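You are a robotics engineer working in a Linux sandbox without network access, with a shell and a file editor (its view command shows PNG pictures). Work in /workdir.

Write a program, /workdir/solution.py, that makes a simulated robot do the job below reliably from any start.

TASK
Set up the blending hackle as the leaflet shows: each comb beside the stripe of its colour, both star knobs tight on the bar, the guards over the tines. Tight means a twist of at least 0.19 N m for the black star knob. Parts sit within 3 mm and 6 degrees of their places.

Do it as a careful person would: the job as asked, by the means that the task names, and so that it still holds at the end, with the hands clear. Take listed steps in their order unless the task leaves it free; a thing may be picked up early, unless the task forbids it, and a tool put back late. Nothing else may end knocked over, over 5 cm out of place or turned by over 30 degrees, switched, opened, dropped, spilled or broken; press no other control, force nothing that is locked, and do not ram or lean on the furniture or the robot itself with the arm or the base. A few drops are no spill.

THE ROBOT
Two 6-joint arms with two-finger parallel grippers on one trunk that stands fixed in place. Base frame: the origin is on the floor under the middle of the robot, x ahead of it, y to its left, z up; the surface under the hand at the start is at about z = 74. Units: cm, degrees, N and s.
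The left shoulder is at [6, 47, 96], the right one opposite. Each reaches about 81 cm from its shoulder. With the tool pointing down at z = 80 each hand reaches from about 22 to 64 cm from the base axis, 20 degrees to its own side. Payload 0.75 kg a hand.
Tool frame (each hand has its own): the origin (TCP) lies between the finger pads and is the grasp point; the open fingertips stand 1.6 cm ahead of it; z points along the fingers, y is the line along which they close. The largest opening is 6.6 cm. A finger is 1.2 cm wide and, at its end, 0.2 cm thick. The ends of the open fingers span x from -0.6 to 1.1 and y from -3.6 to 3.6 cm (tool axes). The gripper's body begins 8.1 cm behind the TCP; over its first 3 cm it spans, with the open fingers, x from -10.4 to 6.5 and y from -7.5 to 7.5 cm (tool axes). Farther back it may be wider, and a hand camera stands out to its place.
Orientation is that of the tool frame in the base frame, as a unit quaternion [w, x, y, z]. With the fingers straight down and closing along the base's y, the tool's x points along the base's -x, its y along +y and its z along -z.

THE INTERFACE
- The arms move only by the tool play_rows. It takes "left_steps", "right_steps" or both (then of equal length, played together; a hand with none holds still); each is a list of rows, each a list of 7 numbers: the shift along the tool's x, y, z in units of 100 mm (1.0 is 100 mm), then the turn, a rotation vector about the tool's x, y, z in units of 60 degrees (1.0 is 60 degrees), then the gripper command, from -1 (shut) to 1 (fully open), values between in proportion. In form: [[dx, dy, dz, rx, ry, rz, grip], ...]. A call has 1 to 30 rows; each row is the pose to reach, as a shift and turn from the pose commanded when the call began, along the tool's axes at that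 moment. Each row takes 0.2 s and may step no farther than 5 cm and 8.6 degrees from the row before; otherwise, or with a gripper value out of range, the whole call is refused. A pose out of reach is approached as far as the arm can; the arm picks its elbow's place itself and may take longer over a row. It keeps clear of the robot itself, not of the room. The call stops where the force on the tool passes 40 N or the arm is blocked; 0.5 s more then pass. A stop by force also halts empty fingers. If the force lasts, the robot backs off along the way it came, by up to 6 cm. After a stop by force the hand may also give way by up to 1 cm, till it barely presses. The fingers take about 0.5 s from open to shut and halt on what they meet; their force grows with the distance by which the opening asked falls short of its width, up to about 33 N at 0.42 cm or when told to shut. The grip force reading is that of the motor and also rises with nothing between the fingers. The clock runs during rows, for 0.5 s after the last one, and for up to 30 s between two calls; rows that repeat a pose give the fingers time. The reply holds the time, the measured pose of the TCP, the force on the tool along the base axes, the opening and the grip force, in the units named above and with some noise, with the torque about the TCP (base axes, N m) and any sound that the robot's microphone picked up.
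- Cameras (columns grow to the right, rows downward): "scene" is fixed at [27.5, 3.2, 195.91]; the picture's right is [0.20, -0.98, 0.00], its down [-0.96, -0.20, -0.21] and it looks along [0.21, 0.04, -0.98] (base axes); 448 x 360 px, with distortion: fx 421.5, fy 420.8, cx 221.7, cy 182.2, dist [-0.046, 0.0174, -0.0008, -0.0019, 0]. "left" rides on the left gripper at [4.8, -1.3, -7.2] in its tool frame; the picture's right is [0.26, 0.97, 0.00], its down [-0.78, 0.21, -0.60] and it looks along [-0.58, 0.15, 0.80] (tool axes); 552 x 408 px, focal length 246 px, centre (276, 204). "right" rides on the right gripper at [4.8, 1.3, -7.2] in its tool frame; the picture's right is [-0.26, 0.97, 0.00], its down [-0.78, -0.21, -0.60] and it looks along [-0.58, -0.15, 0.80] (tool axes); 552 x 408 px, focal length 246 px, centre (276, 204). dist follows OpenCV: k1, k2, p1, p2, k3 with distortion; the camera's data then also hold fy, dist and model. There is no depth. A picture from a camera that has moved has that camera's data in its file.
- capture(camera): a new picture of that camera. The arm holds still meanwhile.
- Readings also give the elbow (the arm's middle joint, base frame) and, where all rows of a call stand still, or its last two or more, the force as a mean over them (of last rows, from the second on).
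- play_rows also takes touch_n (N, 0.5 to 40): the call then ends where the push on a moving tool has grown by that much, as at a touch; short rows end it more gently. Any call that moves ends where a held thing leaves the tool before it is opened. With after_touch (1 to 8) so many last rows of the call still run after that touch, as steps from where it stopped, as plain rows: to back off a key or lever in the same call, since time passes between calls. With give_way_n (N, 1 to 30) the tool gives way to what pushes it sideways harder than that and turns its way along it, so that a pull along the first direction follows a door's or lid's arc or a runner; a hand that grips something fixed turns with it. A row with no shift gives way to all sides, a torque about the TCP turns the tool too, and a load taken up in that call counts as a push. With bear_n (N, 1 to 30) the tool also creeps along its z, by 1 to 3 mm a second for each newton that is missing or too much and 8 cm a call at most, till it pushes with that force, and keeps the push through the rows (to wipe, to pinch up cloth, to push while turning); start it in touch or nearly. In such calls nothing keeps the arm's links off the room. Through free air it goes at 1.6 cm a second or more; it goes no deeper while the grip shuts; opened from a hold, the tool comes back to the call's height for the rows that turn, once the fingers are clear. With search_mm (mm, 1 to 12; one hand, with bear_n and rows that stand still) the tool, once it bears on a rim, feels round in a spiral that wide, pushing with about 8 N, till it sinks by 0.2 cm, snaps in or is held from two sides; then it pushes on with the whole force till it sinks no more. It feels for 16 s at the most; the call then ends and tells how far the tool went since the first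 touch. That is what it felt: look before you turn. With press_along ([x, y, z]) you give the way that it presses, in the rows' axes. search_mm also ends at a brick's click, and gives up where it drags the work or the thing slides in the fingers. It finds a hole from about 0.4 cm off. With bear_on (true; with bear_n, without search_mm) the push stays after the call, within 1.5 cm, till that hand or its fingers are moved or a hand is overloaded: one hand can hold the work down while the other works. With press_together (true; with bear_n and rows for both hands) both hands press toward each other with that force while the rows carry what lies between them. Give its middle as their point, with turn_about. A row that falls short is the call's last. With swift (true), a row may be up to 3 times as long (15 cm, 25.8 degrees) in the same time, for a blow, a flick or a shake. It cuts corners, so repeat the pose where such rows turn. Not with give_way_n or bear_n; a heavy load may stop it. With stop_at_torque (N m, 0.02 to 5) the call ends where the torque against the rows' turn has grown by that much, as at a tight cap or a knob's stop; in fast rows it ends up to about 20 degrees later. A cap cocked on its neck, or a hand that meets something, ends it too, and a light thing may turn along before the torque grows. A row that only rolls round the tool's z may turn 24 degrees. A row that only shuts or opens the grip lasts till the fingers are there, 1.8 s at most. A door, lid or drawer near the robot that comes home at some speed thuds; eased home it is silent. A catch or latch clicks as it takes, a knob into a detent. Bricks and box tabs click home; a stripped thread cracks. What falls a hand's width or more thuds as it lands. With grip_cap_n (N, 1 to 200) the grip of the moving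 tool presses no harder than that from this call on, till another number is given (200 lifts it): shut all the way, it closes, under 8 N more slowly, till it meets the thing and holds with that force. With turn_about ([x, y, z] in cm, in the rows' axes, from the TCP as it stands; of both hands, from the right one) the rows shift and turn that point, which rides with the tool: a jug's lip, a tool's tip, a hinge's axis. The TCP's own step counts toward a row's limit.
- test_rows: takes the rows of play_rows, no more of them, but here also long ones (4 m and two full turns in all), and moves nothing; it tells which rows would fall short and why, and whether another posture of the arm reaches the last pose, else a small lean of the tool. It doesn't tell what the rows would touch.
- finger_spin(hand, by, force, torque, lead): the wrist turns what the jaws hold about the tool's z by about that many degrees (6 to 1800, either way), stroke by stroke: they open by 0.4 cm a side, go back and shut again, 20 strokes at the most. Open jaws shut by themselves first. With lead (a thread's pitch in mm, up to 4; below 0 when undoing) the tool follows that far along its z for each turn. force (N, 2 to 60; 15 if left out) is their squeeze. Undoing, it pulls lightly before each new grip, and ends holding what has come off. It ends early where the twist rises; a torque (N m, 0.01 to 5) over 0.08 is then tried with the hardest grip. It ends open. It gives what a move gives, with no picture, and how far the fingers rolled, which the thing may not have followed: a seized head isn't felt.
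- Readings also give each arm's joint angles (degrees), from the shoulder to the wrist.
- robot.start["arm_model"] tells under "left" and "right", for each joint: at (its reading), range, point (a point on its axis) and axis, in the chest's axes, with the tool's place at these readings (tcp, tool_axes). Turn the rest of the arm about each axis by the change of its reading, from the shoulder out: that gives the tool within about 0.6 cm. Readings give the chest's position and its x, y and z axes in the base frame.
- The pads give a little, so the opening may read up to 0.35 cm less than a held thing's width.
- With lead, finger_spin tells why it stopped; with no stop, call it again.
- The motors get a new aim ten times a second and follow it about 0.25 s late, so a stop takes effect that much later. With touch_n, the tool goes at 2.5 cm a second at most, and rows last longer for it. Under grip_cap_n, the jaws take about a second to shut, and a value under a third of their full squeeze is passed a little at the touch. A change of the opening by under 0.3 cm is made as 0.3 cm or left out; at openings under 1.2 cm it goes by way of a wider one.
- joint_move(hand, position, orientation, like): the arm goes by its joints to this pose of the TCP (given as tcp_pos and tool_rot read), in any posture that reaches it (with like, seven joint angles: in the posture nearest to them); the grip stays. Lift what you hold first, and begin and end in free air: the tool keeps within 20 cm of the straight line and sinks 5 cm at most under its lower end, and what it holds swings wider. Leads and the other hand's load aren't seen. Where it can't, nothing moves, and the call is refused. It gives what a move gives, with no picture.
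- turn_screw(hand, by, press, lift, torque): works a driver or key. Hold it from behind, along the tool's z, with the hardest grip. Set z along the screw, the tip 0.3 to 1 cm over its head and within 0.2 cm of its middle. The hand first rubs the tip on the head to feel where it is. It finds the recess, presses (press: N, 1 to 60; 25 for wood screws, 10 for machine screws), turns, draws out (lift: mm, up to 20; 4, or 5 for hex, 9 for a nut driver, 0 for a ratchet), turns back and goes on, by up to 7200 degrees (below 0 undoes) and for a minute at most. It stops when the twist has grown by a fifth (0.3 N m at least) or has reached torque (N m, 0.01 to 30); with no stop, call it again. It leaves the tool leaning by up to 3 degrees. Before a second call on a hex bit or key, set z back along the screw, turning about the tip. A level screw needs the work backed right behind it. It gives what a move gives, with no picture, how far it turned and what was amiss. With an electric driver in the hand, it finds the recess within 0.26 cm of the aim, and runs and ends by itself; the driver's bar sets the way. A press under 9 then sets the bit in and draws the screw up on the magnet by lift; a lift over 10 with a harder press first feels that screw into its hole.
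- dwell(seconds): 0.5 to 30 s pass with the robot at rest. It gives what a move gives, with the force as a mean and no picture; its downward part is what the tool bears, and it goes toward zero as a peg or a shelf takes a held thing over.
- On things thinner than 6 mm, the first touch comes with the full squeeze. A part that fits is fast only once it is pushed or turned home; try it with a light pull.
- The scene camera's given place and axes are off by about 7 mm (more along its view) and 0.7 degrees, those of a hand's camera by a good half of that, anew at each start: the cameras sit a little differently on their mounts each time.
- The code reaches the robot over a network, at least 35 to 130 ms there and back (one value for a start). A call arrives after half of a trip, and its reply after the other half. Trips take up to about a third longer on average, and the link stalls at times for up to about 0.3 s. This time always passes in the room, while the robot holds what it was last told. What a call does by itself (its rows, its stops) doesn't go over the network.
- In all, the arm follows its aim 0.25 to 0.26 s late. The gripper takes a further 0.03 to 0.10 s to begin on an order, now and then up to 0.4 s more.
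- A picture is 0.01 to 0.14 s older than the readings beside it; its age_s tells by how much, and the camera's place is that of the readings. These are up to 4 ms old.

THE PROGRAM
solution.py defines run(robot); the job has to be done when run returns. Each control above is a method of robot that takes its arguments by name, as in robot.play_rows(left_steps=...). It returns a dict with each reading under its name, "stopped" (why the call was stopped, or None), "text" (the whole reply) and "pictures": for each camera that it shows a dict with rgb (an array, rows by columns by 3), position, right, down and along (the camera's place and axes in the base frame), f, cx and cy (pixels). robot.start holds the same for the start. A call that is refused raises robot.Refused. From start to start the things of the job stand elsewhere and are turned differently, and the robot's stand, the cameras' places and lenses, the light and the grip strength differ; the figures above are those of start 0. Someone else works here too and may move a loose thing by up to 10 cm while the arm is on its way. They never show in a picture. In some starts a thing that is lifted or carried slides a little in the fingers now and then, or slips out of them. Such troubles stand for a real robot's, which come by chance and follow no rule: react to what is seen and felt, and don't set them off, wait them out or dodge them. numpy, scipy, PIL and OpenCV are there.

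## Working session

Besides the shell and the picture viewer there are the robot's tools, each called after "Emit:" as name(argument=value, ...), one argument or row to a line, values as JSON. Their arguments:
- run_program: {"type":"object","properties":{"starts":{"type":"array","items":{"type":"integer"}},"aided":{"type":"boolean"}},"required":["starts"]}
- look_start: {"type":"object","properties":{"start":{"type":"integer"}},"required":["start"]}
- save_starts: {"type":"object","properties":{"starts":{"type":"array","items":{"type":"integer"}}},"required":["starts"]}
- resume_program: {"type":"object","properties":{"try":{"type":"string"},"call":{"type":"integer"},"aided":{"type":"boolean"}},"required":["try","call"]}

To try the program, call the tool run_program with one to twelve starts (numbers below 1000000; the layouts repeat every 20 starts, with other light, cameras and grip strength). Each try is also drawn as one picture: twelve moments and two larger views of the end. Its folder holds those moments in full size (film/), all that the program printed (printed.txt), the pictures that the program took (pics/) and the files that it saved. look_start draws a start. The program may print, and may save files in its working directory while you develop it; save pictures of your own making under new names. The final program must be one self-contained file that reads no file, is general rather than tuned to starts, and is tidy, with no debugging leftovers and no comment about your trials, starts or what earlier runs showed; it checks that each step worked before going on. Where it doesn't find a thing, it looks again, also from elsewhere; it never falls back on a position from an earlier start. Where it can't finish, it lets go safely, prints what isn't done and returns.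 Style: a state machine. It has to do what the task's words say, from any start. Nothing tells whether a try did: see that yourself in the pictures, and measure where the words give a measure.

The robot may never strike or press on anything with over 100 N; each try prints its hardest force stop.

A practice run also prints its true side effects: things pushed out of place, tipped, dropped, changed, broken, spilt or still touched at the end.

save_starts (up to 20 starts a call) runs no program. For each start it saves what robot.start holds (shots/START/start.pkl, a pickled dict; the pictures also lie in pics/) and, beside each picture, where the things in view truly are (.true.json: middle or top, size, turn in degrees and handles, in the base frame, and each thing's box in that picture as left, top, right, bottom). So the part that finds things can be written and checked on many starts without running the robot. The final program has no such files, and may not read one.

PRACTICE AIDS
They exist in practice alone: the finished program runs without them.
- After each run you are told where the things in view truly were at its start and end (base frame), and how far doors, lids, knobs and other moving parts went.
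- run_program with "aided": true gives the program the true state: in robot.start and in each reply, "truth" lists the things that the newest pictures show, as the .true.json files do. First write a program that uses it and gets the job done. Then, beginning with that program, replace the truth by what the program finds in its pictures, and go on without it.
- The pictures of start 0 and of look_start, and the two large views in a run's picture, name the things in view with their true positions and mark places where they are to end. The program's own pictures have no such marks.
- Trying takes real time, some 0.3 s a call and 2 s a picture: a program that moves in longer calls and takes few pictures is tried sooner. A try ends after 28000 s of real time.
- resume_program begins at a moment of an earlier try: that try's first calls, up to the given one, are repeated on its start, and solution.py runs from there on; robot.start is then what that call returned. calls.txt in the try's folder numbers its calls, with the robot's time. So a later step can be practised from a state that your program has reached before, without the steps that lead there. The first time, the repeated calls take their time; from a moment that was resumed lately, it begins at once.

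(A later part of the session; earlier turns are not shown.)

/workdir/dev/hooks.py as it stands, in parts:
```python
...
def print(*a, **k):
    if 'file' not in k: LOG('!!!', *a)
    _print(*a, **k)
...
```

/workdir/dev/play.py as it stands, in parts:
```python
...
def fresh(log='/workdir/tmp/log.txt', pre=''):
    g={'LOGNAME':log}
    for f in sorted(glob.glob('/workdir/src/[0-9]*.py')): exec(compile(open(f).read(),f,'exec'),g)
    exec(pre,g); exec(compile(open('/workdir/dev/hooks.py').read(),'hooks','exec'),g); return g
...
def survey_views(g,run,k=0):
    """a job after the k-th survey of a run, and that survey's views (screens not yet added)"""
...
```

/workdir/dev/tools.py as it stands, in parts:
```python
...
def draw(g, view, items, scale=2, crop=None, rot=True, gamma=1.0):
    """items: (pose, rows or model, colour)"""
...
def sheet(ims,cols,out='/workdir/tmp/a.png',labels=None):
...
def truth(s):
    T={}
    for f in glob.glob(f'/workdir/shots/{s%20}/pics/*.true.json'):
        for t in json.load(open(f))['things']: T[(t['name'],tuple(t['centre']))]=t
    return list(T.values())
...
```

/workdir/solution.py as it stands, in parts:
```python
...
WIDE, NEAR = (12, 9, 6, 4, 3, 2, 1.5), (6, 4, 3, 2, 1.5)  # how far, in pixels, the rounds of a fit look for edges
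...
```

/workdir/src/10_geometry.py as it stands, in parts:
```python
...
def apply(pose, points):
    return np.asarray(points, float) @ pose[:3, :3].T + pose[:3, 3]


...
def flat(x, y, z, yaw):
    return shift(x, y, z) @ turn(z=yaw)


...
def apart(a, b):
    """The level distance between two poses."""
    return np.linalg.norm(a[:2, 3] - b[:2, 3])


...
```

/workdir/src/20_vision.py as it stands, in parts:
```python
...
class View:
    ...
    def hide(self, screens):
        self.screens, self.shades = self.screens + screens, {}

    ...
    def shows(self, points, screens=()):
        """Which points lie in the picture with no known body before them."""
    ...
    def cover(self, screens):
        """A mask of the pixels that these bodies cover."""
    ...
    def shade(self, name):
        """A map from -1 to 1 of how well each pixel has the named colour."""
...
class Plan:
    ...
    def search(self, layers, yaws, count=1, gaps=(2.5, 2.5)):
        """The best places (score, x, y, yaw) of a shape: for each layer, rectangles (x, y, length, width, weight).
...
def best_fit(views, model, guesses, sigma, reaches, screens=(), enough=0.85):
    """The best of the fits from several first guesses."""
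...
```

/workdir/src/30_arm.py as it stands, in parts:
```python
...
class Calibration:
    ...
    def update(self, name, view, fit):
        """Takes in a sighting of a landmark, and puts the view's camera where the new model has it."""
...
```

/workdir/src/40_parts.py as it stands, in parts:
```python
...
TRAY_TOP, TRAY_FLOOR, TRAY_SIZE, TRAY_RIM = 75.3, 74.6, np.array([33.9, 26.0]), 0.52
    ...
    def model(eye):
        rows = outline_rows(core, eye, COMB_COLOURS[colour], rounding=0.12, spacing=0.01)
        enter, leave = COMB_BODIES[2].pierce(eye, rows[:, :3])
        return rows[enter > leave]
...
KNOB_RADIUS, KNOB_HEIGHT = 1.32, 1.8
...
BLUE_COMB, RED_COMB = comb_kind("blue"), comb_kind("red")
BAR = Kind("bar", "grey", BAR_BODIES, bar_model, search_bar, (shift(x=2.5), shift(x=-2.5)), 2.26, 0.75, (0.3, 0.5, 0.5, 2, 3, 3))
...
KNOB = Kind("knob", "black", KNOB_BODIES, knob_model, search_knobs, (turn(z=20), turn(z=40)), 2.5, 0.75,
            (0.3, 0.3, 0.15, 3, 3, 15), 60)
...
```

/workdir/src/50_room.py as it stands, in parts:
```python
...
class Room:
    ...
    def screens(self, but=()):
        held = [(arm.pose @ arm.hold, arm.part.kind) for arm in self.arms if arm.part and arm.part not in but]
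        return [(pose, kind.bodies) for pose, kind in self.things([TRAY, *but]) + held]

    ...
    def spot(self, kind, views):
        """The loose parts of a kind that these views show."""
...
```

```bash
cd /workdir && cat src/90_job.py; cat dev/hooks.py dev/spots.py dev/play.py dev/lg.sh dev/ed.py
```

```text
# ------------------------------------------------------------------ the job

TIGHT = 0.26  # N m; what a knob is turned to, with a margin over what the task asks
KNOB_RIM, KNOB_REST = STUD_TOP - BAR_HEIGHT + 0.1, 0.7  # over its seat: on top of the stud, and on the thread's start
SETBACKS = 10


class State(enum.Enum):
    CALIBRATE, SURVEY, CHOOSE, TOW, COMB, BAR, KNOB, TIGHTEN, GUARD, INSPECT, RECOVER, FINISH, END = range(13)


STEPS = {BLUE_COMB: State.COMB, RED_COMB: State.COMB, BAR: State.BAR, KNOB: State.KNOB, GUARD: State.GUARD}


class Job(Hands):
    """The state machine. Each state has a method of its name, which checks its work and gives the next state."""

    def __init__(self, robot):
        super().__init__(robot)
        self.robot = robot
        self.kind = None  # of the part that is next by the leaflet
        self.slack = []  # the knobs that are on their studs and not tight yet
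        self.towed_to = None
        self.pulls = self.setbacks = 0

    def run(self):
        state = State.CALIBRATE
        while state is not State.END:
            state = self.step(state)

    def step(self, state):
        try:
            return getattr(self, state.name.lower())()
        except (Trouble, self.robot.Refused) as trouble:
            print(f"{state.name.lower()}: {trouble}")
            self.setbacks += 1
            if state is State.FINISH:
                return State.END
            return State.RECOVER if self.setbacks < SETBACKS else State.FINISH

    def calibrate(self):
        for arm in self.arms:
            if not arm.find_fingers(self.robot.start["pictures"][arm.name]):
                arm.go(lookout(arm, 0), straight=False)
                arm.find_fingers(self.robot.capture(camera=arm.name)["pictures"][arm.name])
        return State.SURVEY

    def survey(self):
        self.park(*self.arms)
        for arm in self.arms:
            arm.opening = OPEN
        self.look_round()
        return State.CHOOSE

    def choose(self):
        self.kind = next((kind for kind in SEATS if self.empty_seats(kind)), None)
        if self.kind is None and not self.slack:
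            return State.INSPECT
        if self.towed_to is None or not within(self.block, self.towed_to, 4, 10):
            return State.TOW
        if self.slack:
            return State.TIGHTEN
        if not self.parts(self.kind):
            raise Trouble(f"no {self.kind.name} is to be seen")
        return STEPS[self.kind]

    def parts(self, kind):
        return [part for part in self.loose if part.kind is kind]

    def nearest_arm(self, pose):
        return min(self.arms, key=lambda arm: arm.distance(pose[:3, 3]))

    # -- the block

    def tow(self):
        """One step towards having the block where both arms reach all of its places."""
        fault, pull = Tow(self).plan()
        for bar in self.parts(BAR):
            if self.pulls < 10 and Tow(self, [bar]).plan()[0] < fault - 0.5:
                self.pulls += 1
                return self.pass_on(bar, flat(self.edge + 20, -55, TABLE, 0), [BAR.grasps(10)])
        if pull is None or self.pulls >= 14:
            self.towed_to = self.block
            return State.CHOOSE
        self.pulls += 1
        self.pull(*pull)
        return State.TOW

    def pull(self, side, end, heading, length):
        """Drags the block by a stud, with the fingers closing along the way."""
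        arm, way = self.left if side > 0 else self.right, turn(z=heading)[:3, 0]
        handle = shift(end * STUD_X, 0, 1.25 + BAR_HEIGHT * (not self.empty_seats(BAR)))
        point = (self.block @ handle)[:3, 3]
        bearing = arm.bearing(point)
        facing = bearing + wrap(heading + 90 - bearing, 180)
        # A nearly straight arm feels its own friction as a large force, so the hand leans till the elbow is bent.
        most = 42 - 16 * abs(np.cos(np.radians(heading - bearing)))
        lean = next((lean for lean in range(0, 44, 2) if min(
            arm.solve(hand_pose(point + step, facing, lean, bearing))[2] for step in (0, length * way))
            > (55 if lean < most else 32)), 44)
        lift = 0.012 * lean * abs(np.cos(np.radians(heading - bearing)))

        def grasp(block):
            return hand_pose((block @ handle)[:3, 3] + [0, 0, lift], facing, lean, bearing) @ shift(z=0.85)

        self.make_way(arm)
        arm.opening = 4.0
        self.travel({arm: arm.nearest(grasp(self.block) @ shift(z=-6))})
        before = self.block
        start = grasp(self.see_seat(arm.view(), np.eye(4)))
        if not within(before, self.block, 1.5, 4):
            return
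        arm.opening = 2.2
        arm.go(start @ shift(z=-2.5), start, speed=1.0, pause=True)
        grip([arm], 0)
        force, origin, stops = np.zeros(3), arm.tips, 0
        for step in range(int(length / 2) + 6):
            gone = (arm.tips - origin) @ way
            if gone > length - 0.6 or arm.width < 0.3 or stops > 2:
                break
            goal = arm.nearest(shift(*way * min(gone + min(0.7 + 0.5 * step, 2), length)) @ start)
            stops += not arm.go(goal, speed=0.8, free=False, push=np.r_[force[:2], 7], may_stop=True)
            force = arm.push()
        arm.go(arm.pose, free=False)
        grip([arm], 2.4)
        self.block = shift(*(arm.tips - origin)[:2]) @ self.block
        self.calibration.add("block", self.block)
        arm.opening = 4.0
        arm.go(arm.nearest(arm.pose @ shift(z=-3)), speed=1.5)
        self.travel({arm: lookout(arm, 3)})
        self.see_seat(arm.view(), np.eye(4))

    # -- the parts

    def relay(self, kind):
        """The place behind the block where the hands pass a part to each other."""
        along = self.block @ turn(z=0 if self.block[1, 0] > 0 else 180)
        return along @ shift(0, -RELAY, TABLE - BLOCK_TOP + kind.height)

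    def pass_on(self, part, wish, choices):
        """The nearer hand moves a part to free ground near the wish."""
        arm = self.nearest_arm(part.pose)
        self.make_way(arm)
        self.take(part, {arm: next((grasps for grasps in choices if self.grasp_for(arm, part, grasps) is not None), choices[-1])})
        self.put_down(wish)
        return State.CHOOSE

    def turned_for(self, arm, seat):
        """The seat, turned the way that suits the hand that holds its part."""
        ways = [seat @ turn(z=angle) for angle in arm.part.kind.turns]
        best = self.easiest(arm, [self.block @ way @ inverse(arm.hold) for way in ways], 0)
        if best is None:
            raise Trouble(f"the {arm.part.kind.name}'s place is out of reach")
        return ways[best]

    def confirm(self, arm, part, seat, rim, rest=0.0):
        """Looks whether the part that was let go sits in its seat. If so it counts as fitted."""
        kind, view = part.kind, arm.view()
        place = self.see_seat(view, seat)
        fit = best_fit([view], kind.seated_model, [place @ shift(z=z) for z in (rest, rim)],
                       [0.2, 0.2, 0.3, 2, 2, 20 if kind is KNOB else 2], NEAR, self.screens([part]), 1)
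        miss = difference(place, fit.pose)
        if fit.share < 0.45:
            raise Trouble(f"the {kind.name} is not seen in its place")
        if np.linalg.norm(miss[:2]) > 0.3 or miss[2] > max((rim + rest) / 2, 0.3):
            part.pose = fit.pose
            self.setbacks += 0.5
            return False
        self.loose.remove(part)
        self.fitted.append(part)
        part.pose = seat
        return True

    def next_part(self, kind):
        """The loose part to take next: one that lies on the block, or else the nearest."""
        return min(self.parts(kind), key=lambda part: self.nearest_arm(part.pose).distance(part.pose[:3, 3])
                   - 100 * (part.pose[2, 3] - kind.height > BLOCK_TOP - POCKET_DEPTH - 0.3))

    def comb(self):
        comb = self.next_part(self.kind)
        arm = self.nearest_arm(comb.pose)
        seat = max(self.empty_seats(self.kind), key=lambda seat: arm.distance((self.block @ seat)[:3, 3]))
        lean = next((lean for lean in range(4, 44, 2) if any(
            arm.reaches(self.block @ seat @ shift(z=2.5) @ grasp) for grasp in self.kind.grasps(lean))), 44) + 2
        self.make_way(arm)
        self.take(comb, {arm: self.kind.grasps(lean)})
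        seat = self.turned_for(arm, seat)
        self.lower(seat, POCKET_DEPTH)
        self.confirm(arm, self.let_go(), seat, POCKET_DEPTH)
        return State.CHOOSE

    def bar(self):
        bar = self.next_part(BAR)
        bar.pose = bar.pose @ turn(z=0 if bar.pose[1, 0] > 0 else 180)
        choices = {self.right: BAR.grasps(BAR_LEAN, -BAR_GRIP)[:1], self.left: BAR.grasps(BAR_LEAN, -BAR_GRIP)[1:]}
        if any(self.easiest(arm, [bar.pose @ grasps[0]], BAR.opening, [bar], 1) is None for arm, grasps in choices.items()):
            wish = self.relay(BAR)
            lean = next((lean for lean in range(4, 40, 2) if self.right.reaches(wish @ BAR.grasps(lean)[0])), 40) + 4
            return self.pass_on(bar, wish, [BAR.grasps(lean)])
        self.take(bar, choices)
        seat = SEATS[BAR][0] @ turn(z=0 if self.block[1, 0] > 0 else 180)
        self.lower(seat, STUD_TOP)
        self.confirm(self.right, self.let_go(), seat, STUD_TOP)
        return State.CHOOSE

    def knob(self):
        seat = max(self.empty_seats(KNOB), key=lambda seat: (self.block @ seat)[1, 3])
        arm, knob = self.nearest_arm(self.block @ seat), self.next_part(KNOB)
        if self.grasp_for(arm, knob, KNOB.grasps(LEAN)) is None:
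            return self.pass_on(knob, self.relay(KNOB) @ shift(x=3 * arm.side), [KNOB.grasps(25)])
        self.make_way(arm)
        self.take(knob, {arm: KNOB.grasps(LEAN)})
        seat = seat @ turn(z=180 * (seat[0, 3] > 0))
        held = seat @ turn(z=yaw_of(KNOB.grasps(LEAN)[0] @ arm.hold))
        self.lower(held, KNOB_RIM, KNOB_REST)
        self.slack.append(knob)
        self.fitted.append(knob)
        knob.pose, arm.part = seat @ shift(z=KNOB_REST), None
        return State.TIGHTEN

    def tighten(self):
        """Turns a knob down its stud, stroke by stroke, till the wrist feels the twist that it is to have."""
        knob = self.slack[0]
        seat = flat(*knob.pose[:2, 3], SEATS[KNOB][0][2, 3], yaw_of(knob.pose))
        place, height = self.block @ seat, knob.pose[2, 3] - seat[2, 3]
        arm = self.nearest_arm(place)

        def grasp(angle):
            return arm.nearest(place @ shift(z=height) @ turn(z=angle) @ KNOB.grasps(LEAN)[0])

        if apart(arm.pose, place) > 2:
            self.make_way(arm)
            arm.opening = KNOB.opening
            self.travel({arm: arm.nearest(shift(z=3) @ grasp(0))})
            place = self.see_seat(arm.view(), seat)
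            arm.go(grasp(0), speed=1.0)
        else:
            arm.go(grasp(-STROKE), free=False)
        snug = False
        for _ in range(60):
            arm.opening = KNOB.width + 0.9
            arm.go(grasp(STROKE), pause=True)
            view = arm.view()
            place = self.see_seat(view, seat)
            fit = best_fit([view], knob_model, [place @ shift(z=height) @ variant for variant in KNOB.variants],
                           [0.1, 0.1, 0.2, 1, 1, 20], NEAR, self.screens([knob]), 0.9)
            if fit.share < 0.5:
                self.slack.remove(knob)
                self.fitted.remove(knob)
                raise Trouble("the knob is not on its stud")
            height = difference(place, fit.pose)[2]
            knob.pose = seat @ shift(z=height)
            if apart(arm.pose, grasp(STROKE)) > 0.2:
                arm.go(grasp(STROKE))
            grip([arm], 0)
            through = arm.go(grasp(-STROKE), speed=0.8 if snug else 3.5, free=False, may_stop=True,
                             stop_at_torque=TIGHT + 0.04)
            if height < 0.35 and arm.twist() >= TIGHT:
                self.slack.remove(knob)
                break
            snug = height < 0.35 and (not through or arm.twist() > 0.1)
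        grip([arm], KNOB.width + 0.9)
        arm.go(grasp(0))
        self.rise([arm], 3)
        if knob in self.slack:
            raise Trouble("the knob does not get tight")
        return State.CHOOSE

    def guard(self):
        guard = self.next_part(GUARD)
        arm = self.nearest_arm(guard.pose)
        seat = max(self.empty_seats(GUARD), key=lambda seat: (self.block @ seat)[0, 3])
        self.make_way(arm)
        self.take(guard, {arm: GUARD.grasps(LEAN, -GUARD_GRIP)})
        seat = self.turned_for(arm, seat)
        self.lower(seat, GUARD_HEIGHT - GUARD_ROOF)
        self.confirm(arm, self.let_go(), seat, GUARD_HEIGHT - GUARD_ROOF)
        return State.CHOOSE

    # -- the end

    def inspect(self):
        return State.FINISH

    def recover(self):
        """Sets down what is held and gets the hands clear, so that the table can be looked over anew."""
        for arm in self.arms:
            arm.resume()
        if self.holders():
            part = self.holders()[0].part
            try:
                self.put_down(level(part.pose))
            except Trouble:
                self.let_go()
        for arm in self.arms:
            if arm.opening == 0:
                grip([arm], arm.width + 1.4)
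        return State.SURVEY

    def finish(self):
        self.recover()
        self.park(*self.arms)
        left = [f"{len(self.empty_seats(kind))} x {kind.name} not fitted" for kind in SEATS if self.empty_seats(kind)]
        left += ["a knob is not tight"] * bool(self.slack)
        print("Not done: " + ", ".join(left) if left else "The hackle is set up.")
        return State.END


def run(robot):
    Job(robot).run()

# ---- dev hooks
import pickle as _pickle, time as _time, traceback as _tb, sys as _sys, copyreg as _cr
np.set_printoptions(linewidth=220, suppress=True, precision=2)
_logf = None
_T0 = _time.time()
VIEWS = []; FITS = []
STOP = globals().get('STOP')
def LOG(*a):
    global _logf
    if _logf is None: _logf = open(globals().get('LOGNAME', 'log.txt'), 'w')
    print(*a, file=_logf, flush=True)
class Recorder:
    def __init__(s, robot):
        s._r = robot; s.start = robot.start; s.Refused = robot.Refused; s.n = 0
        s._f = open('replies.pkl', 'wb') if getattr(robot, 'replay', False) is not True else None
        s._dump(('start', {}, dict(robot.start)))
    def _dump(s, x):
        if s._f: _pickle.dump(x, s._f); s._f.flush()
    def __getattr__(s, k):
        def call(**kw):
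            try: rep = getattr(s._r, k)(**kw)
            except s.Refused as e:
                s._dump((k, kw, str(e))); LOG('REFUSED', k, e); raise
            s.n += 1; s._dump((k, kw, dict(rep)))
            if k not in ('play_rows', 'capture') or rep.get('stopped'): LOG('#%d' % s.n, 'STOP', k, {a: b for a, b in kw.items() if 'steps' not in a}, rep['text'].split('\n')[0][:300])
            if 'sound' in rep['text'] or 'heard' in rep['text']: LOG('#%d' % s.n, 'SOUND', [l for l in rep['text'].split('\n') if 'sound' in l or 'heard' in l])
            return rep
        return call
_drive, _view, _grip, _fit = drive, Arm.view, grip, fit_pose
def drive(paths, free=True, **o):
    r = _drive(paths, free, **o)
    for s, path in paths.items():
        want = s.pose_at(path[-1])
        LOG('    #%d t%.0f' % (s.robot.n, s.reply['clock']), s.name[0], 'rows', len(path), 'tip', s.tips, 'miss', s.tips - (want @ TIPS)[:3, 3], 'lean %.0f' % (180 - tilt_of(s.pose)), 'w', s.width, 'F', s.reply[s.name + '_contact_force'], '' if free else 'push %s twist %.2f' % (s.push(), s.twist()))
    return r
def _view2(s, picture=None):
    v = _view(s, picture); v.n = s.robot.n; v.width = s.width
    if getattr(s.robot._r, 'replay', False) is True: VIEWS.append(v)
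    return v
def fit_pose(views, model, pose, sigma, reaches=(6, 4, 3, 2, 1.5), screens=(), prior=None, contrast=5.0):
    f = _fit(views, model, pose, sigma, reaches, screens, prior, contrast); f.views, f.model, f.screens, f.guess = views, model, screens, pose
    return f
def grip(arms, opening):
    _grip(arms, opening)
    for s in arms: LOG('    #%d grip' % s.robot.n, s.name[0], '%.1f' % opening, '->', s.width, s.reply[s.name + '_grip_force'])
Arm.view = _view2
def _P(p): return '%s yaw %.0f tilt %.0f' % (p[:3, 3], yaw_of(p), tilt_of(p))
def _watch(cls, name, tell):
    """logs a method's local variables when it ends"""
    inner = getattr(cls, name)
    def outer(*a, **k):
        got = {}
        def prof(fr, ev, arg):
            if ev == 'return' and fr.f_code is inner.__code__: got.update(fr.f_locals)
        def tr(fr, ev, arg):
            if fr.f_code is inner.__code__:
                fr.f_trace_lines = False
                def loc(fr, ev, arg):
                    if ev == 'return': got.update(fr.f_locals)
                    return loc
                _sys.settrace(lambda *x: None); return loc
        old = _sys.gettrace(); _sys.settrace(tr); r = None
        try:
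            r = inner(*a, **k); return r
        finally:
            _sys.settrace(old)
            try:
                L = type('L', (), got); f = got.get('fit'); v = got.get('view')
                if f is not None and v is not None and VIEWS: FITS.append((name, v, f))
                LOG('  ' + name, '#%d%s' % (v.n, v.arm.name[0]) if v is not None else '', 'share %.2f n %d' % (f.share, f.count) if f is not None else '', tell(L, r))
            except Exception as e: LOG('  ' + name, 'log failed', repr(e))
    setattr(cls, name, outer)
_watch(Room, 'see_block', lambda L, r: 'NONE' if r is None else '%s surprise %.0f resid %s' % (_P(L.self.block), L.self.calibration.surprise, difference(L.self.block, L.seen)))
_watch(Room, 'see_tray', lambda L, r: _P(L.fit.pose) + ' surprise %.0f' % getattr(L.self.calibration, 'surprise', -1))
_watch(Room, 'spot', lambda L, r: L.kind.name + ' edge %.1f ' % L.self.edge + ''.join('\n      %s %.2f %d' % (_P(f.pose), f.share, f.count) for f in L.fits) + '\n      -> %d' % len(r))
_watch(Hands, 'sight', lambda L, r: '%s %s off %s' % (L.kind.name, _P(L.fit.pose), difference(L.part.pose, L.fit.pose)))
_watch(Hands, 'see_held', lambda L, r: '%s moved %s' % (L.kind.name, difference(L.arm.taken, L.arm.hold)))
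_watch(Hands, 'aim', lambda L, r: 'MISS %s' % ' '.join(map(str, r[1])))
_watch(Job, 'confirm', lambda L, r: 'CONFIRM %s %s %s' % (L.kind.name, r, L.miss))
_watch(Job, 'pull', lambda L, r: 'PULL %s lean %d gone %.1f' % (np.array([L.side, L.end, L.heading, L.length]), L.lean, getattr(L, 'gone', -1)))
_watch(Tow, 'plan', lambda L, r: 'fault %.1f %s' % r)
for _n, _t in globals().get('WATCH', {}).items(): _watch(*_n, _t)
_step = Job.step
class _Pick(_pickle.Pickler):
    def persistent_id(s, o):
        if isinstance(o, Recorder): return 'robot'
        if isinstance(o, Kind): return o.name
        if isinstance(o, type) and o.__name__ in ('Job', 'Arm', 'Part', 'Calibration'): return 'class ' + o.__name__
def _state(j):
    """plain data of a job"""
    parts = {id(p): p for p in j.loose + j.fitted + [a.part for a in j.arms if a.part]}
    def enc(o):
        if isinstance(o, Part): return ('part', id(o))
        if isinstance(o, Kind): return ('kind', o.name)
        if isinstance(o, list): return [enc(x) for x in o]
        return o
    d = lambda o, skip: {k: enc(v) for k, v in vars(o).items() if k not in skip}
    return dict(job=d(j, ('arms', 'left', 'right', 'robot', 'calibration')), arms=[d(a, ('robot', 'reply')) for a in j.arms],
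                cal=d(j.calibration, ('arms',)), parts={k: d(p, ()) for k, p in parts.items()})
def _restore(j, st):
    kinds = {k.name: k for k in SEATS}; parts = {k: Part.__new__(Part) for k in st['parts']}
    def dec(o):
        if isinstance(o, tuple) and len(o) == 2 and isinstance(o[0], str) and o[0] == 'part': return parts[o[1]]
        if isinstance(o, tuple) and len(o) == 2 and isinstance(o[0], str) and o[0] == 'kind': return kinds[o[1]]
        if isinstance(o, list): return [dec(x) for x in o]
        return o
    for o, d in [(j, st['job']), (j.calibration, st['cal']), *zip(j.arms, st['arms']), *((parts[k], d) for k, d in st['parts'].items())]:
        vars(o).update({k: dec(v) for k, v in d.items()})
def _step2(s, state):
    LOG('=== %s #%d t%.0f real %.0f' % (state.name, s.robot.n, max(a.reply['clock'] for a in s.arms), _time.time() - _T0))
    if s.robot._f and state is not State.CHOOSE:
        with open('states.pkl', 'ab') as f: _pickle.dump((s.robot.n, state.name, _state(s)), f)
    if STOP and STOP(s, state): return State.END
    return _step(s, state)
Job.step = _step2
_print = print
def print(*a, **k):
    if 'file' not in k: LOG('!!!', *a)
    _print(*a, **k)
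def run(robot):
    global JOB
    r = Recorder(robot)
    try:
        JOB = Job(r)
        if 'RESUME' in globals():
            import base64
            n, name, st = _pickle.loads(base64.b64decode(RESUME)); _restore(JOB, st); r.n = n; state = State[name]
            while state is not State.END: state = JOB.step(state)
        else: JOB.run()
    except Exception as e:
        if type(e).__name__ == 'EndOfReplay': raise
        LOG(_tb.format_exc()); print('EXC', repr(e))
    LOG('real time %.0f' % (_time.time() - _T0))
import sys; sys.path.insert(0,'/workdir/dev')
from play import *; from tools import *
import time
g=fresh(); globals().update({k:v for k,v in g.items() if k not in('print','run')})
NAMES={'blue comb':'blue','red comb':'red','bar':'clamp','knob':'knob','guard':'guard'}
def evaluate(run,kinds,k=0,verbose=True):
    s=int(run.split('start')[1]); j,V=survey_views(g,run,k); T=truth(s)
    for v in V: v.hide(j.screens())
    out=[]
    for kind in SEATS:
        t0=time.time(); n=len(g['FITS']); parts=j.spot(kind,V); j.loose+=parts
        for v in V: v.hide([(p.pose,kind.bodies) for p in parts])
        C=np.array([t['centre'] for t in T if NAMES[kind.name] in t['name'] and 'tray' not in t['name']]).reshape(-1,3); used=set(); errs=[]
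        for p in parts:
            c=apply(p.pose,(kind.skin.max(0)+kind.skin.min(0))/2); d=np.linalg.norm(C[:,:2]-c[:2],axis=1) if len(C) else np.array([99])
            if d.min()<2: used.add(d.argmin()); errs.append(d.min())
            else: out.append('PHANTOM %s %s'%(kind.name,c.round(0)))
            if tilt_of(p.pose)>10: out.append('tilt %s %.0f'%(kind.name,tilt_of(p.pose)))
        out+=['MISSED %s %s'%(kind.name,C[i]) for i in range(len(C)) if i not in used]
        out.append('%s %.1f/%.0fs'%(kind.name[:3],max(errs+[0]),time.time()-t0))
    print(run,'edge %.1f'%j.edge,'; '.join(out),flush=True); return j,V
if __name__=='__main__':
    for pat in sys.argv[1].split(','):
        for d in sorted(glob.glob('/workdir/runs/'+pat),key=lambda d:int(d.split('start')[1])): evaluate(d.split('/')[-1],sys.argv[2:])
"""replays a recorded run through the present dev build; gives its globals"""
import sys; sys.path.insert(0,'/workdir/dev')
import tools, glob, numpy as np, re, pickle
def fresh(log='/workdir/tmp/log.txt', pre=''):
    g={'LOGNAME':log}
    for f in sorted(glob.glob('/workdir/src/[0-9]*.py')): exec(compile(open(f).read(),f,'exec'),g)
    exec(pre,g); exec(compile(open('/workdir/dev/hooks.py').read(),'hooks','exec'),g); return g
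def replay(run,upto=None,pre='',g=None):
    g=g or fresh(pre=pre)
    try: g['run'](tools.Replay(run,upto))
    except tools.EndOfReplay as e: print('end of replay',e)
    return g
def states(run):
    f=open(f'/workdir/runs/{run}/states.pkl','rb'); out=[]
    while True:
        try: out.append(pickle.load(f))
        except EOFError: return out
def survey_views(g,run,k=0):
    """a job after the k-th survey of a run, and that survey's views (screens not yet added)"""
    S=states(run); i=[n for n,s in enumerate(S) if s[1]=='SURVEY'][k]; R=tools.replies(run)
    class Rb: start=R[0][2]; Refused=Exception
    j=g['Job'](Rb); after=S[i+1] if i+1<len(S) else None
    g['_restore'](j,after[2]); V=[]; n=0
    for name,kw,rep in R[1:]:
        if isinstance(rep,str): continue
        n+=1
        if n>after[0]: break
        if 'left_tcp_pos' in rep:
            for a in j.arms: a.read(rep)
        if n>S[i][0]:
            for c,p in rep.get('pictures',{}).items():
                a=getattr(j,c); v=g['_view'](a,p); v.n=n; V.append(v)
    j.loose=[]; return j,V
#!/bin/bash
# lg.sh run from to : log lines between two call numbers
awk -v a=$2 -v b=$3 '{ if (match($0,/#[0-9]+/)) n=substr($0,RSTART+1,RLENGTH-1)+0; if (n>=a && n<=b) print }' /workdir/runs/$1/log.txt | sed 's/  */ /g; s/\[ /[/g; s/ \]/]/g' | cut -c1-${4:-170}
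def sub(path, a, b, count=1):
    path='/workdir/'+path; s = open(path).read(); assert a in s, (path, a); open(path, 'w').write(s.replace(a, b, count))
def between(path, a, b, new):
    path='/workdir/'+path; s = open(path).read(); i = s.index(a); j = s.index(b, i) if b else len(s); open(path, 'w').write(s[:i] + new + s[j:])
```

```bash
cd /workdir && cat dev/tools.py; ls runs | tail -30; ls shots; python dev/spots.py '019_*,020_*'
```

```text
import sys, glob, pickle, json
sys.path.insert(0,'/workdir/dev')
import numpy as np
np.set_printoptions(linewidth=200,suppress=True,precision=2)
def load(g, upto=99):
    for f in sorted(glob.glob('/workdir/src/[0-9]*.py')):
        if int(f.split('/')[-1][:2])<=upto: exec(compile(open(f).read(),f,'exec'),g)
def draw(g, view, items, scale=2, crop=None, rot=True, gamma=1.0):
    """items: (pose, rows or model, colour)"""
    cv2=g['cv2']
    im=cv2.resize((255*(np.clip(view.rgb,0,255)/255)**gamma).astype('u1'),None,fx=scale,fy=scale,interpolation=cv2.INTER_CUBIC)
    allp=[]
    for it in items:
        pose,model,col=it[:3]; screens=it[3] if len(it)>3 else ()
        rows=model(g['apply'](g['inverse'](pose),view.eye)) if callable(model) else np.array(model,float)
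        P=g['apply'](pose,rows[:,:3])
        if callable(model): P=P[view.shows(P,screens)]
        px=view.project(P); allp.append(px)
        for u in (px+.5)*scale-.5:
            if abs(u).max()<5000: cv2.circle(im,(int(u[0]*16),int(u[1]*16)),int(16*(1 if scale<4 else 1.5)),col,-1,cv2.LINE_AA,4)
    if crop is not None:
        if np.isscalar(crop):
            c=np.vstack(allp).mean(0) if len(np.vstack(allp)) else view.centre; crop=(c[0],c[1],crop,crop)
        w,h=int(crop[2]*scale),int(crop[3]*scale)
        im=cv2.getRectSubPix(im,(w,h),(float(round(crop[0]*scale)),float(round(crop[1]*scale))))
    return im[::-1,::-1].copy() if rot else im
def sheet(ims,cols,out='/workdir/tmp/a.png',labels=None):
    import cv2
    h=max(i.shape[0] for i in ims); w=max(i.shape[1] for i in ims)
    W=np.zeros(((len(ims)+cols-1)//cols*h,cols*w,3),'u1')
    for k,i in enumerate(ims):
        i=np.ascontiguousarray(i)
        if labels: cv2.putText(i,str(labels[k]),(3,14),0,.5,(255,255,0),1,cv2.LINE_AA)
        W[k//cols*h:k//cols*h+i.shape[0],k%cols*w:k%cols*w+i.shape[1]]=i
    cv2.imwrite(out,W[...,::-1])
def replies(run):
    f=open(f'/workdir/runs/{run}/replies.pkl','rb'); out=[]
    while True:
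        try: out.append(pickle.load(f))
        except (EOFError,pickle.UnpicklingError): return out
class EndOfReplay(Exception): pass
class Replay:
    replay=True
    class Refused(Exception): pass
    def __init__(s,run,upto=None): s.log=replies(run)[:upto and upto+1]; s.start=s.log[0][2]; s.i=0
    def __getattr__(s,k):
        def call(**kw):
            s.i+=1
            if s.i>=len(s.log) or s.log[s.i][0]!=k: raise EndOfReplay(s.i,k)
            if isinstance(s.log[s.i][2],str): raise s.Refused(s.log[s.i][2])
            return s.log[s.i][2]
        return call
def truth(s):
    T={}
    for f in glob.glob(f'/workdir/shots/{s%20}/pics/*.true.json'):
        for t in json.load(open(f))['things']: T[(t['name'],tuple(t['centre']))]=t
    return list(T.values())
def pics(g,run):
    """all views of a recorded run, with finger-calibrated but otherwise raw arms"""
    r=Replay(run); arms={h:g['Arm'](r,h) for h in('left','right')}; out=[]
    for h,a in arms.items(): a.find_fingers(r.start['pictures'][h])
    for n,(k,kw,rep) in enumerate(r.log):
        if isinstance(rep,str): continue
        if 'left_tcp_pos' in rep:
            for a in arms.values(): a.read(rep)
        for c,p in rep.get('pictures',{}).items():
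            if c in arms: v=arms[c].view(p); v.n=n; v.width=arms[c].width; out.append(v)
    return arms,out
def oldpics(g,run):
    """views from a run's pics folder (open fingers assumed)"""
    import cv2
    class R: pass
    r=R(); r.start=pickle.load(open('/workdir/shots/0/start.pkl','rb')); arms={h:g['Arm'](r,h) for h in('left','right')}; out=[]
    for f in sorted(glob.glob(f'/workdir/runs/{run}/pics/*.png')):
        n,h=f.split('/')[-1][:-4].split('_')
        if h not in arms: continue
        p=json.load(open(f[:-3]+'json')); p['rgb']=cv2.imread(f)[...,::-1]; a=arms[h]
        if n=='000': a.find_fingers(p)
        a.angles=g['backward'](a.shoulder,g['frame'](np.array([p['right'],p['down'],p['along']]).T,p['position'])@g['inverse'](g['CAMERAS'][h]))
        v=a.view(p); v.n=int(n); out.append(v)
    return arms,out
def shades(v,rot=True):
    S=lambda n:(v.shade(n)[...,None]+1)/2
    im=S('red')*[255,0,0]+S('blue')*[0,80,255]+S('wood')*[230,170,40]+S('table')*[0,150,0]+S('grey')*[150,150,150]
    im=np.clip(im*(1-S('black'))*(.4+.6*S('free')),0,255).astype('u1'); return im[::-1,::-1].copy() if rot else im
def refine(g,model,P,obs,sigma,reach=2,its=4,prior=None,screens=(),spacing=None):
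    """model(P)->model(eye); obs: list of [views,pose]; refines P and the poses"""
    G=type('G',(),g); P=np.array(P,float); n=len(P); P0=P.copy(); prior=np.ones(n)*.3 if prior is None else np.array(prior); pri=[o[1] for o in obs]
    ap,mv,inv=g['apply'],g['moved'],g['inverse']
    for it in range(its):
        H=np.diag(1/prior**2); b0=-(P-P0)/prior**2; sh=[]; rs=[]; ms=[model(P+1e-4*e) for e in np.eye(n)]; m0=model(P)
        for o,p0 in zip(obs,pri):
            sc=o[2] if len(o)>2 else screens
            f=g['fit_pose'](o[0],m0,o[1],sigma,(reach,reach),sc,prior=p0); o[1]=f.pose; sh.append(f.share); J=[];r=[]
            for v in o[0]:
                eye=ap(inv(f.pose),v.eye); rows=m0(eye); others=[m(eye) for m in ms]
                if len(rows)==0 or any(len(x)!=len(rows) for x in others): continue
                near=[x[np.linalg.norm(x[None,:,:3]-rows[:,None,:3],axis=2).argmin(1)] for x in others]
                k=v.shows(ap(f.pose,rows[:,:3]),sc)
                if not k.any(): continue
                px,nn,off,fo=g['match_edges'](v,f.pose,rows[k],reach,5)
                ch=[v.project(ap(mv(f.pose,1e-4*s),rows[k,:3]))-px for s in np.eye(6)]+[v.project(ap(f.pose,x[k,:3]))-px for x in near]
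                J.append(np.einsum('knd,nd->nk',1e4*np.array(ch),nn)[fo]); r.append(off[fo])
            if not J: continue
            J=np.vstack(J); r=np.concatenate(r); w=2/(1+(r/(reach/3))**2); rs.append(r)
            A=J.T@(J*w[:,None]); b=J.T@(w*r); S=np.array(sigma,float); A[:6,:6]+=np.diag(1/S**2); b[:6]-=g['difference'](p0,f.pose)/S**2
            Ai=np.linalg.inv(A[:6,:6]); H=H+A[6:,6:]-A[6:,:6]@Ai@A[:6,6:]; b0=b0+b[6:]-A[6:,:6]@Ai@b[:6]
        P=P+np.linalg.solve(H,b0)
    print(P.round(3).tolist(),'+-',np.sqrt(np.diag(np.linalg.inv(H))).round(3).tolist(),'share',np.round(np.percentile(sh,[0,25,50]),2),'med %.3f'%np.median(abs(np.concatenate(rs))))
    return P
def balanced(g,run):
    arms,V=oldpics(g,run)
    for a in arms.values():
        vs=[v for v in V if v.arm is a and v.n]; a.balance(vs[0])
        for v in vs[1:]: v.rgb=np.minimum(v.rgb*a.gains,255*a.gains.min()).astype('f4')
    return arms,V
def show(g,run,ns,cols=3,crop=(290,150,270,270),scale=2,gamma=.8):
    arms,V=pics(g,run); V={v.n:v for v in V if v.n}
    sheet([draw(g,V[n],[],scale=scale,crop=crop,gamma=gamma) for n in ns],cols,labels=ns)
009_start7
010_start0
010_start4
011_start0
011_start4
012_start0
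012_start4
013_start0
013_start4
014_start4
015_start4
015_start9
016_start0
016_start16
016_start9
017_start16
017_start4
018_start16
018_start4
019_start1
020_start0
020_start10
020_start2
020_start3
020_start4
020_start5
020_start6
020_start7
020_start8
020_start9
0
1
10
11
12
13
14
15
16
17
18
19
2
3
4
5
6
7
8
9
019_start1 edge 22.4 blu 0.7/1s; red 0.5/1s; bar 0.2/1s; kno 0.3/2s; gua 0.2/1s
020_start0 edge 32.1 blu 1.2/1s; red 1.3/1s; bar 0.9/1s; kno 1.3/2s; gua 1.0/1s
020_start2 edge 31.6 blu 0.8/1s; red 0.8/1s; bar 0.6/1s; kno 0.7/1s; gua 0.7/1s
020_start3 edge 27.1 blu 1.1/1s; red 0.8/1s; bar 0.5/1s; kno 0.8/1s; gua 0.6/1s
020_start4 edge 26.9 blu 0.6/1s; red 0.6/1s; bar 0.4/1s; kno 0.5/1s; gua 0.5/1s
020_start5 edge 27.6 blu 0.4/1s; red 0.4/1s; bar 0.3/1s; PHANTOM knob [ 42. -30.  76.]; MISSED knob [ 43.9 -43.1  75.5]; kno 0.3/1s; gua 0.3/1s
020_start6 edge 21.6 blu 1.0/1s; red 1.1/1s; bar 0.6/1s; kno 0.6/2s; gua 0.5/1s
020_start7 edge 27.1 blu 0.6/1s; red 0.6/1s; bar 0.7/1s; MISSED knob [ 41.7 -41.4  75.5]; kno 0.4/1s; gua 0.7/1s
020_start8 edge 32.1 blu 0.7/1s; red 0.8/1s; bar 0.3/1s; MISSED knob [ 42.5 -44.   75.5]; MISSED knob [ 50.9 -44.5  75.5]; kno 0.0/2s; gua 0.6/1s
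020_start9 edge 22.4 blu 0.3/1s; red 0.3/1s; bar 0.2/1s; PHANTOM knob [ 54. -40.  76.]; MISSED knob [ 41.6 -42.9  75.5]; kno 0.2/1s; gua 0.3/1s
020_start10 edge 32.6 blu 0.5/1s; red 0.5/1s; bar 0.3/1s; PHANTOM knob [ 47. -47.  75.]; kno 0.1/1s; gua 0.5/1s
```

View /workdir/start0/pics/000_scene.png

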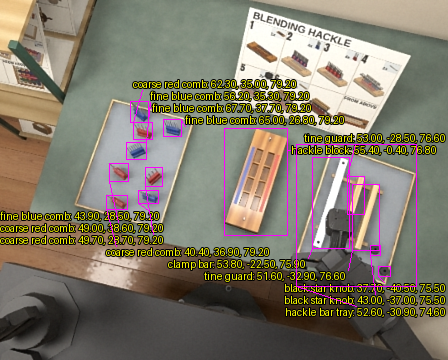

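```bash
cd /workdir && cat > tmp/kn.py <<'EOF'
import sys; sys.path.insert(0,'/workdir/dev')
from play import *; from tools import *
g=fresh(); globals().update({k:v for k,v in g.items() if k not in('print','run')})
ims=[];labs=[]
for run in ['020_start5','020_start7','020_start8','020_start9']:
    s=int(run.split('start')[1]); j,V=survey_views(g,run); T=truth(s)
    for v in V: v.hide(j.screens())
    for kind in (BLUE_COMB,RED_COMB,BAR):
        parts=j.spot(kind,V)
        for v in V: v.hide([(p.pose,kind.bodies) for p in parts])
    G=KNOB.search(V,(j.edge+.5,-66),(j.edge+46,58))
    print(run,[p[:2,3].round(1).tolist() for p in G])
    for t in T:
        if 'knob' in t['name']:
            guess=flat(*t['centre'][:2],TRAY_FLOOR+KNOB_HEIGHT,0)
            near=min(G,key=lambda p:apart(p,guess)); 
            if apart(near,guess)<2: guess=near
            points = apply(guess, KNOB.model(np.array([0.0, 10.0, 30.0]))[:, :3])
            ranked = sorted(V, key=lambda v: -v.shows(points).mean() / np.linalg.norm(v.eye - guess[:3, 3]))
            for v in ranked[:3]:
                f=best_fit([v], KNOB.model, [guess @ x for x in KNOB.variants], [1.5,1.5,.7,3,3,20], NEAR, (), .9)
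                inside=v.cover([(f.pose,KNOB.bodies[:1])])
                print('  ',t['centre'],v.n,'%.2f %d'%(f.share,f.count),v.rgb[inside].mean(0), v.shade('black')[inside].mean())
                ims.append(draw(g,v,[(f.pose,KNOB.model,(0,255,0))],scale=4,crop=44)); labs.append('%d %d'%(s,v.n))
sheet(ims,6,labels=labs)
EOF
python tmp/kn.py
```

```text
020_start5 [[35.1, -41.0], [54.9, -35.6], [55.1, -41.2], [59.5, -29.8], [43.1, -29.6], [53.9, -29.8]]
   [35.0, -40.8, 75.5] 7 1.00 43 [71.46 69.46 67.62] 0.27932313
   [35.0, -40.8, 75.5] 4 1.00 43 [72.91 70.45 68.4 ] 0.29022205
   [35.0, -40.8, 75.5] 12 0.89 32 [59.2  57.78 55.68] 0.5664315
   [43.9, -43.1, 75.5] 7 0.88 38 [84.34 81.64 79.7 ] -0.2957368
   [43.9, -43.1, 75.5] 4 1.00 36 [60.46 58.22 56.38] 0.7659799
   [43.9, -43.1, 75.5] 12 0.53 19 [178.85 150.5  111.72] -0.9690647
020_start7 [[33.8, -39.2], [53.8, -33.4], [54.0, -38.8], [62.4, -62.6], [41.8, -33.2], [41.2, -39.2]]
   [34.3, -39.5, 75.5] 4 1.00 43 [76.07 72.77 71.1 ] 0.23208
   [34.3, -39.5, 75.5] 7 1.00 44 [77.25 74.5  71.6 ] -0.022110173
   [34.3, -39.5, 75.5] 10 1.00 33 [60.8  57.1  54.47] 0.8262106
   [41.7, -41.4, 75.5] 7 0.77 33 [79.47 76.09 74.34] -0.08552508
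   [41.7, -41.4, 75.5] 4 1.00 38 [68.67 65.39 63.51] 0.576697
   [41.7, -41.4, 75.5] 10 0.92 34 [70.24 66.51 64.88] 0.6520553
020_start8 [[63.0, -38.0], [62.8, -32.6], [51.0, -32.0], [64.0, -62.6], [41.4, -12.4], [63.2, -24.6]]
   [42.5, -44.0, 75.5] 7 0.88 38 [99.29 95.64 92.06] -0.7013226
   [42.5, -44.0, 75.5] 4 0.92 33 [79.16 74.44 69.6 ] 0.1777171
   [42.5, -44.0, 75.5] 12 0.89 32 [80.42 75.94 66.55] -0.18304339
   [50.9, -44.5, 75.5] 7 0.88 38 [100.76  96.7   92.65] -0.74444485
   [50.9, -44.5, 75.5] 4 1.00 37 [82.17 76.69 70.93] 0.021432348
   [50.9, -44.5, 75.5] 12 0.89 32 [83.73 77.83 68.4 ] -0.33018985
020_start9 [[33.5, -44.4], [28.9, -27.4], [53.1, -34.6], [53.3, -40.2], [36.3, -27.2], [41.1, -34.4]]
   [33.4, -44.2, 75.5] 7 1.00 43 [71.88 68.98 66.71] 0.38618517
   [33.4, -44.2, 75.5] 4 1.00 43 [67.4 64.4 62.7] 0.6922295
   [33.4, -44.2, 75.5] 12 0.94 34 [54.14 48.67 42.55] 0.19550319
   [41.6, -42.9, 75.5] 7 0.93 40 [86.67 83.6  82.49] -0.39502564
   [41.6, -42.9, 75.5] 4 1.00 36 [66.92 64.12 62.57] 0.6598848
   [41.6, -42.9, 75.5] 12 0.61 22 [106.71  91.03  72.74] -0.81889516
```

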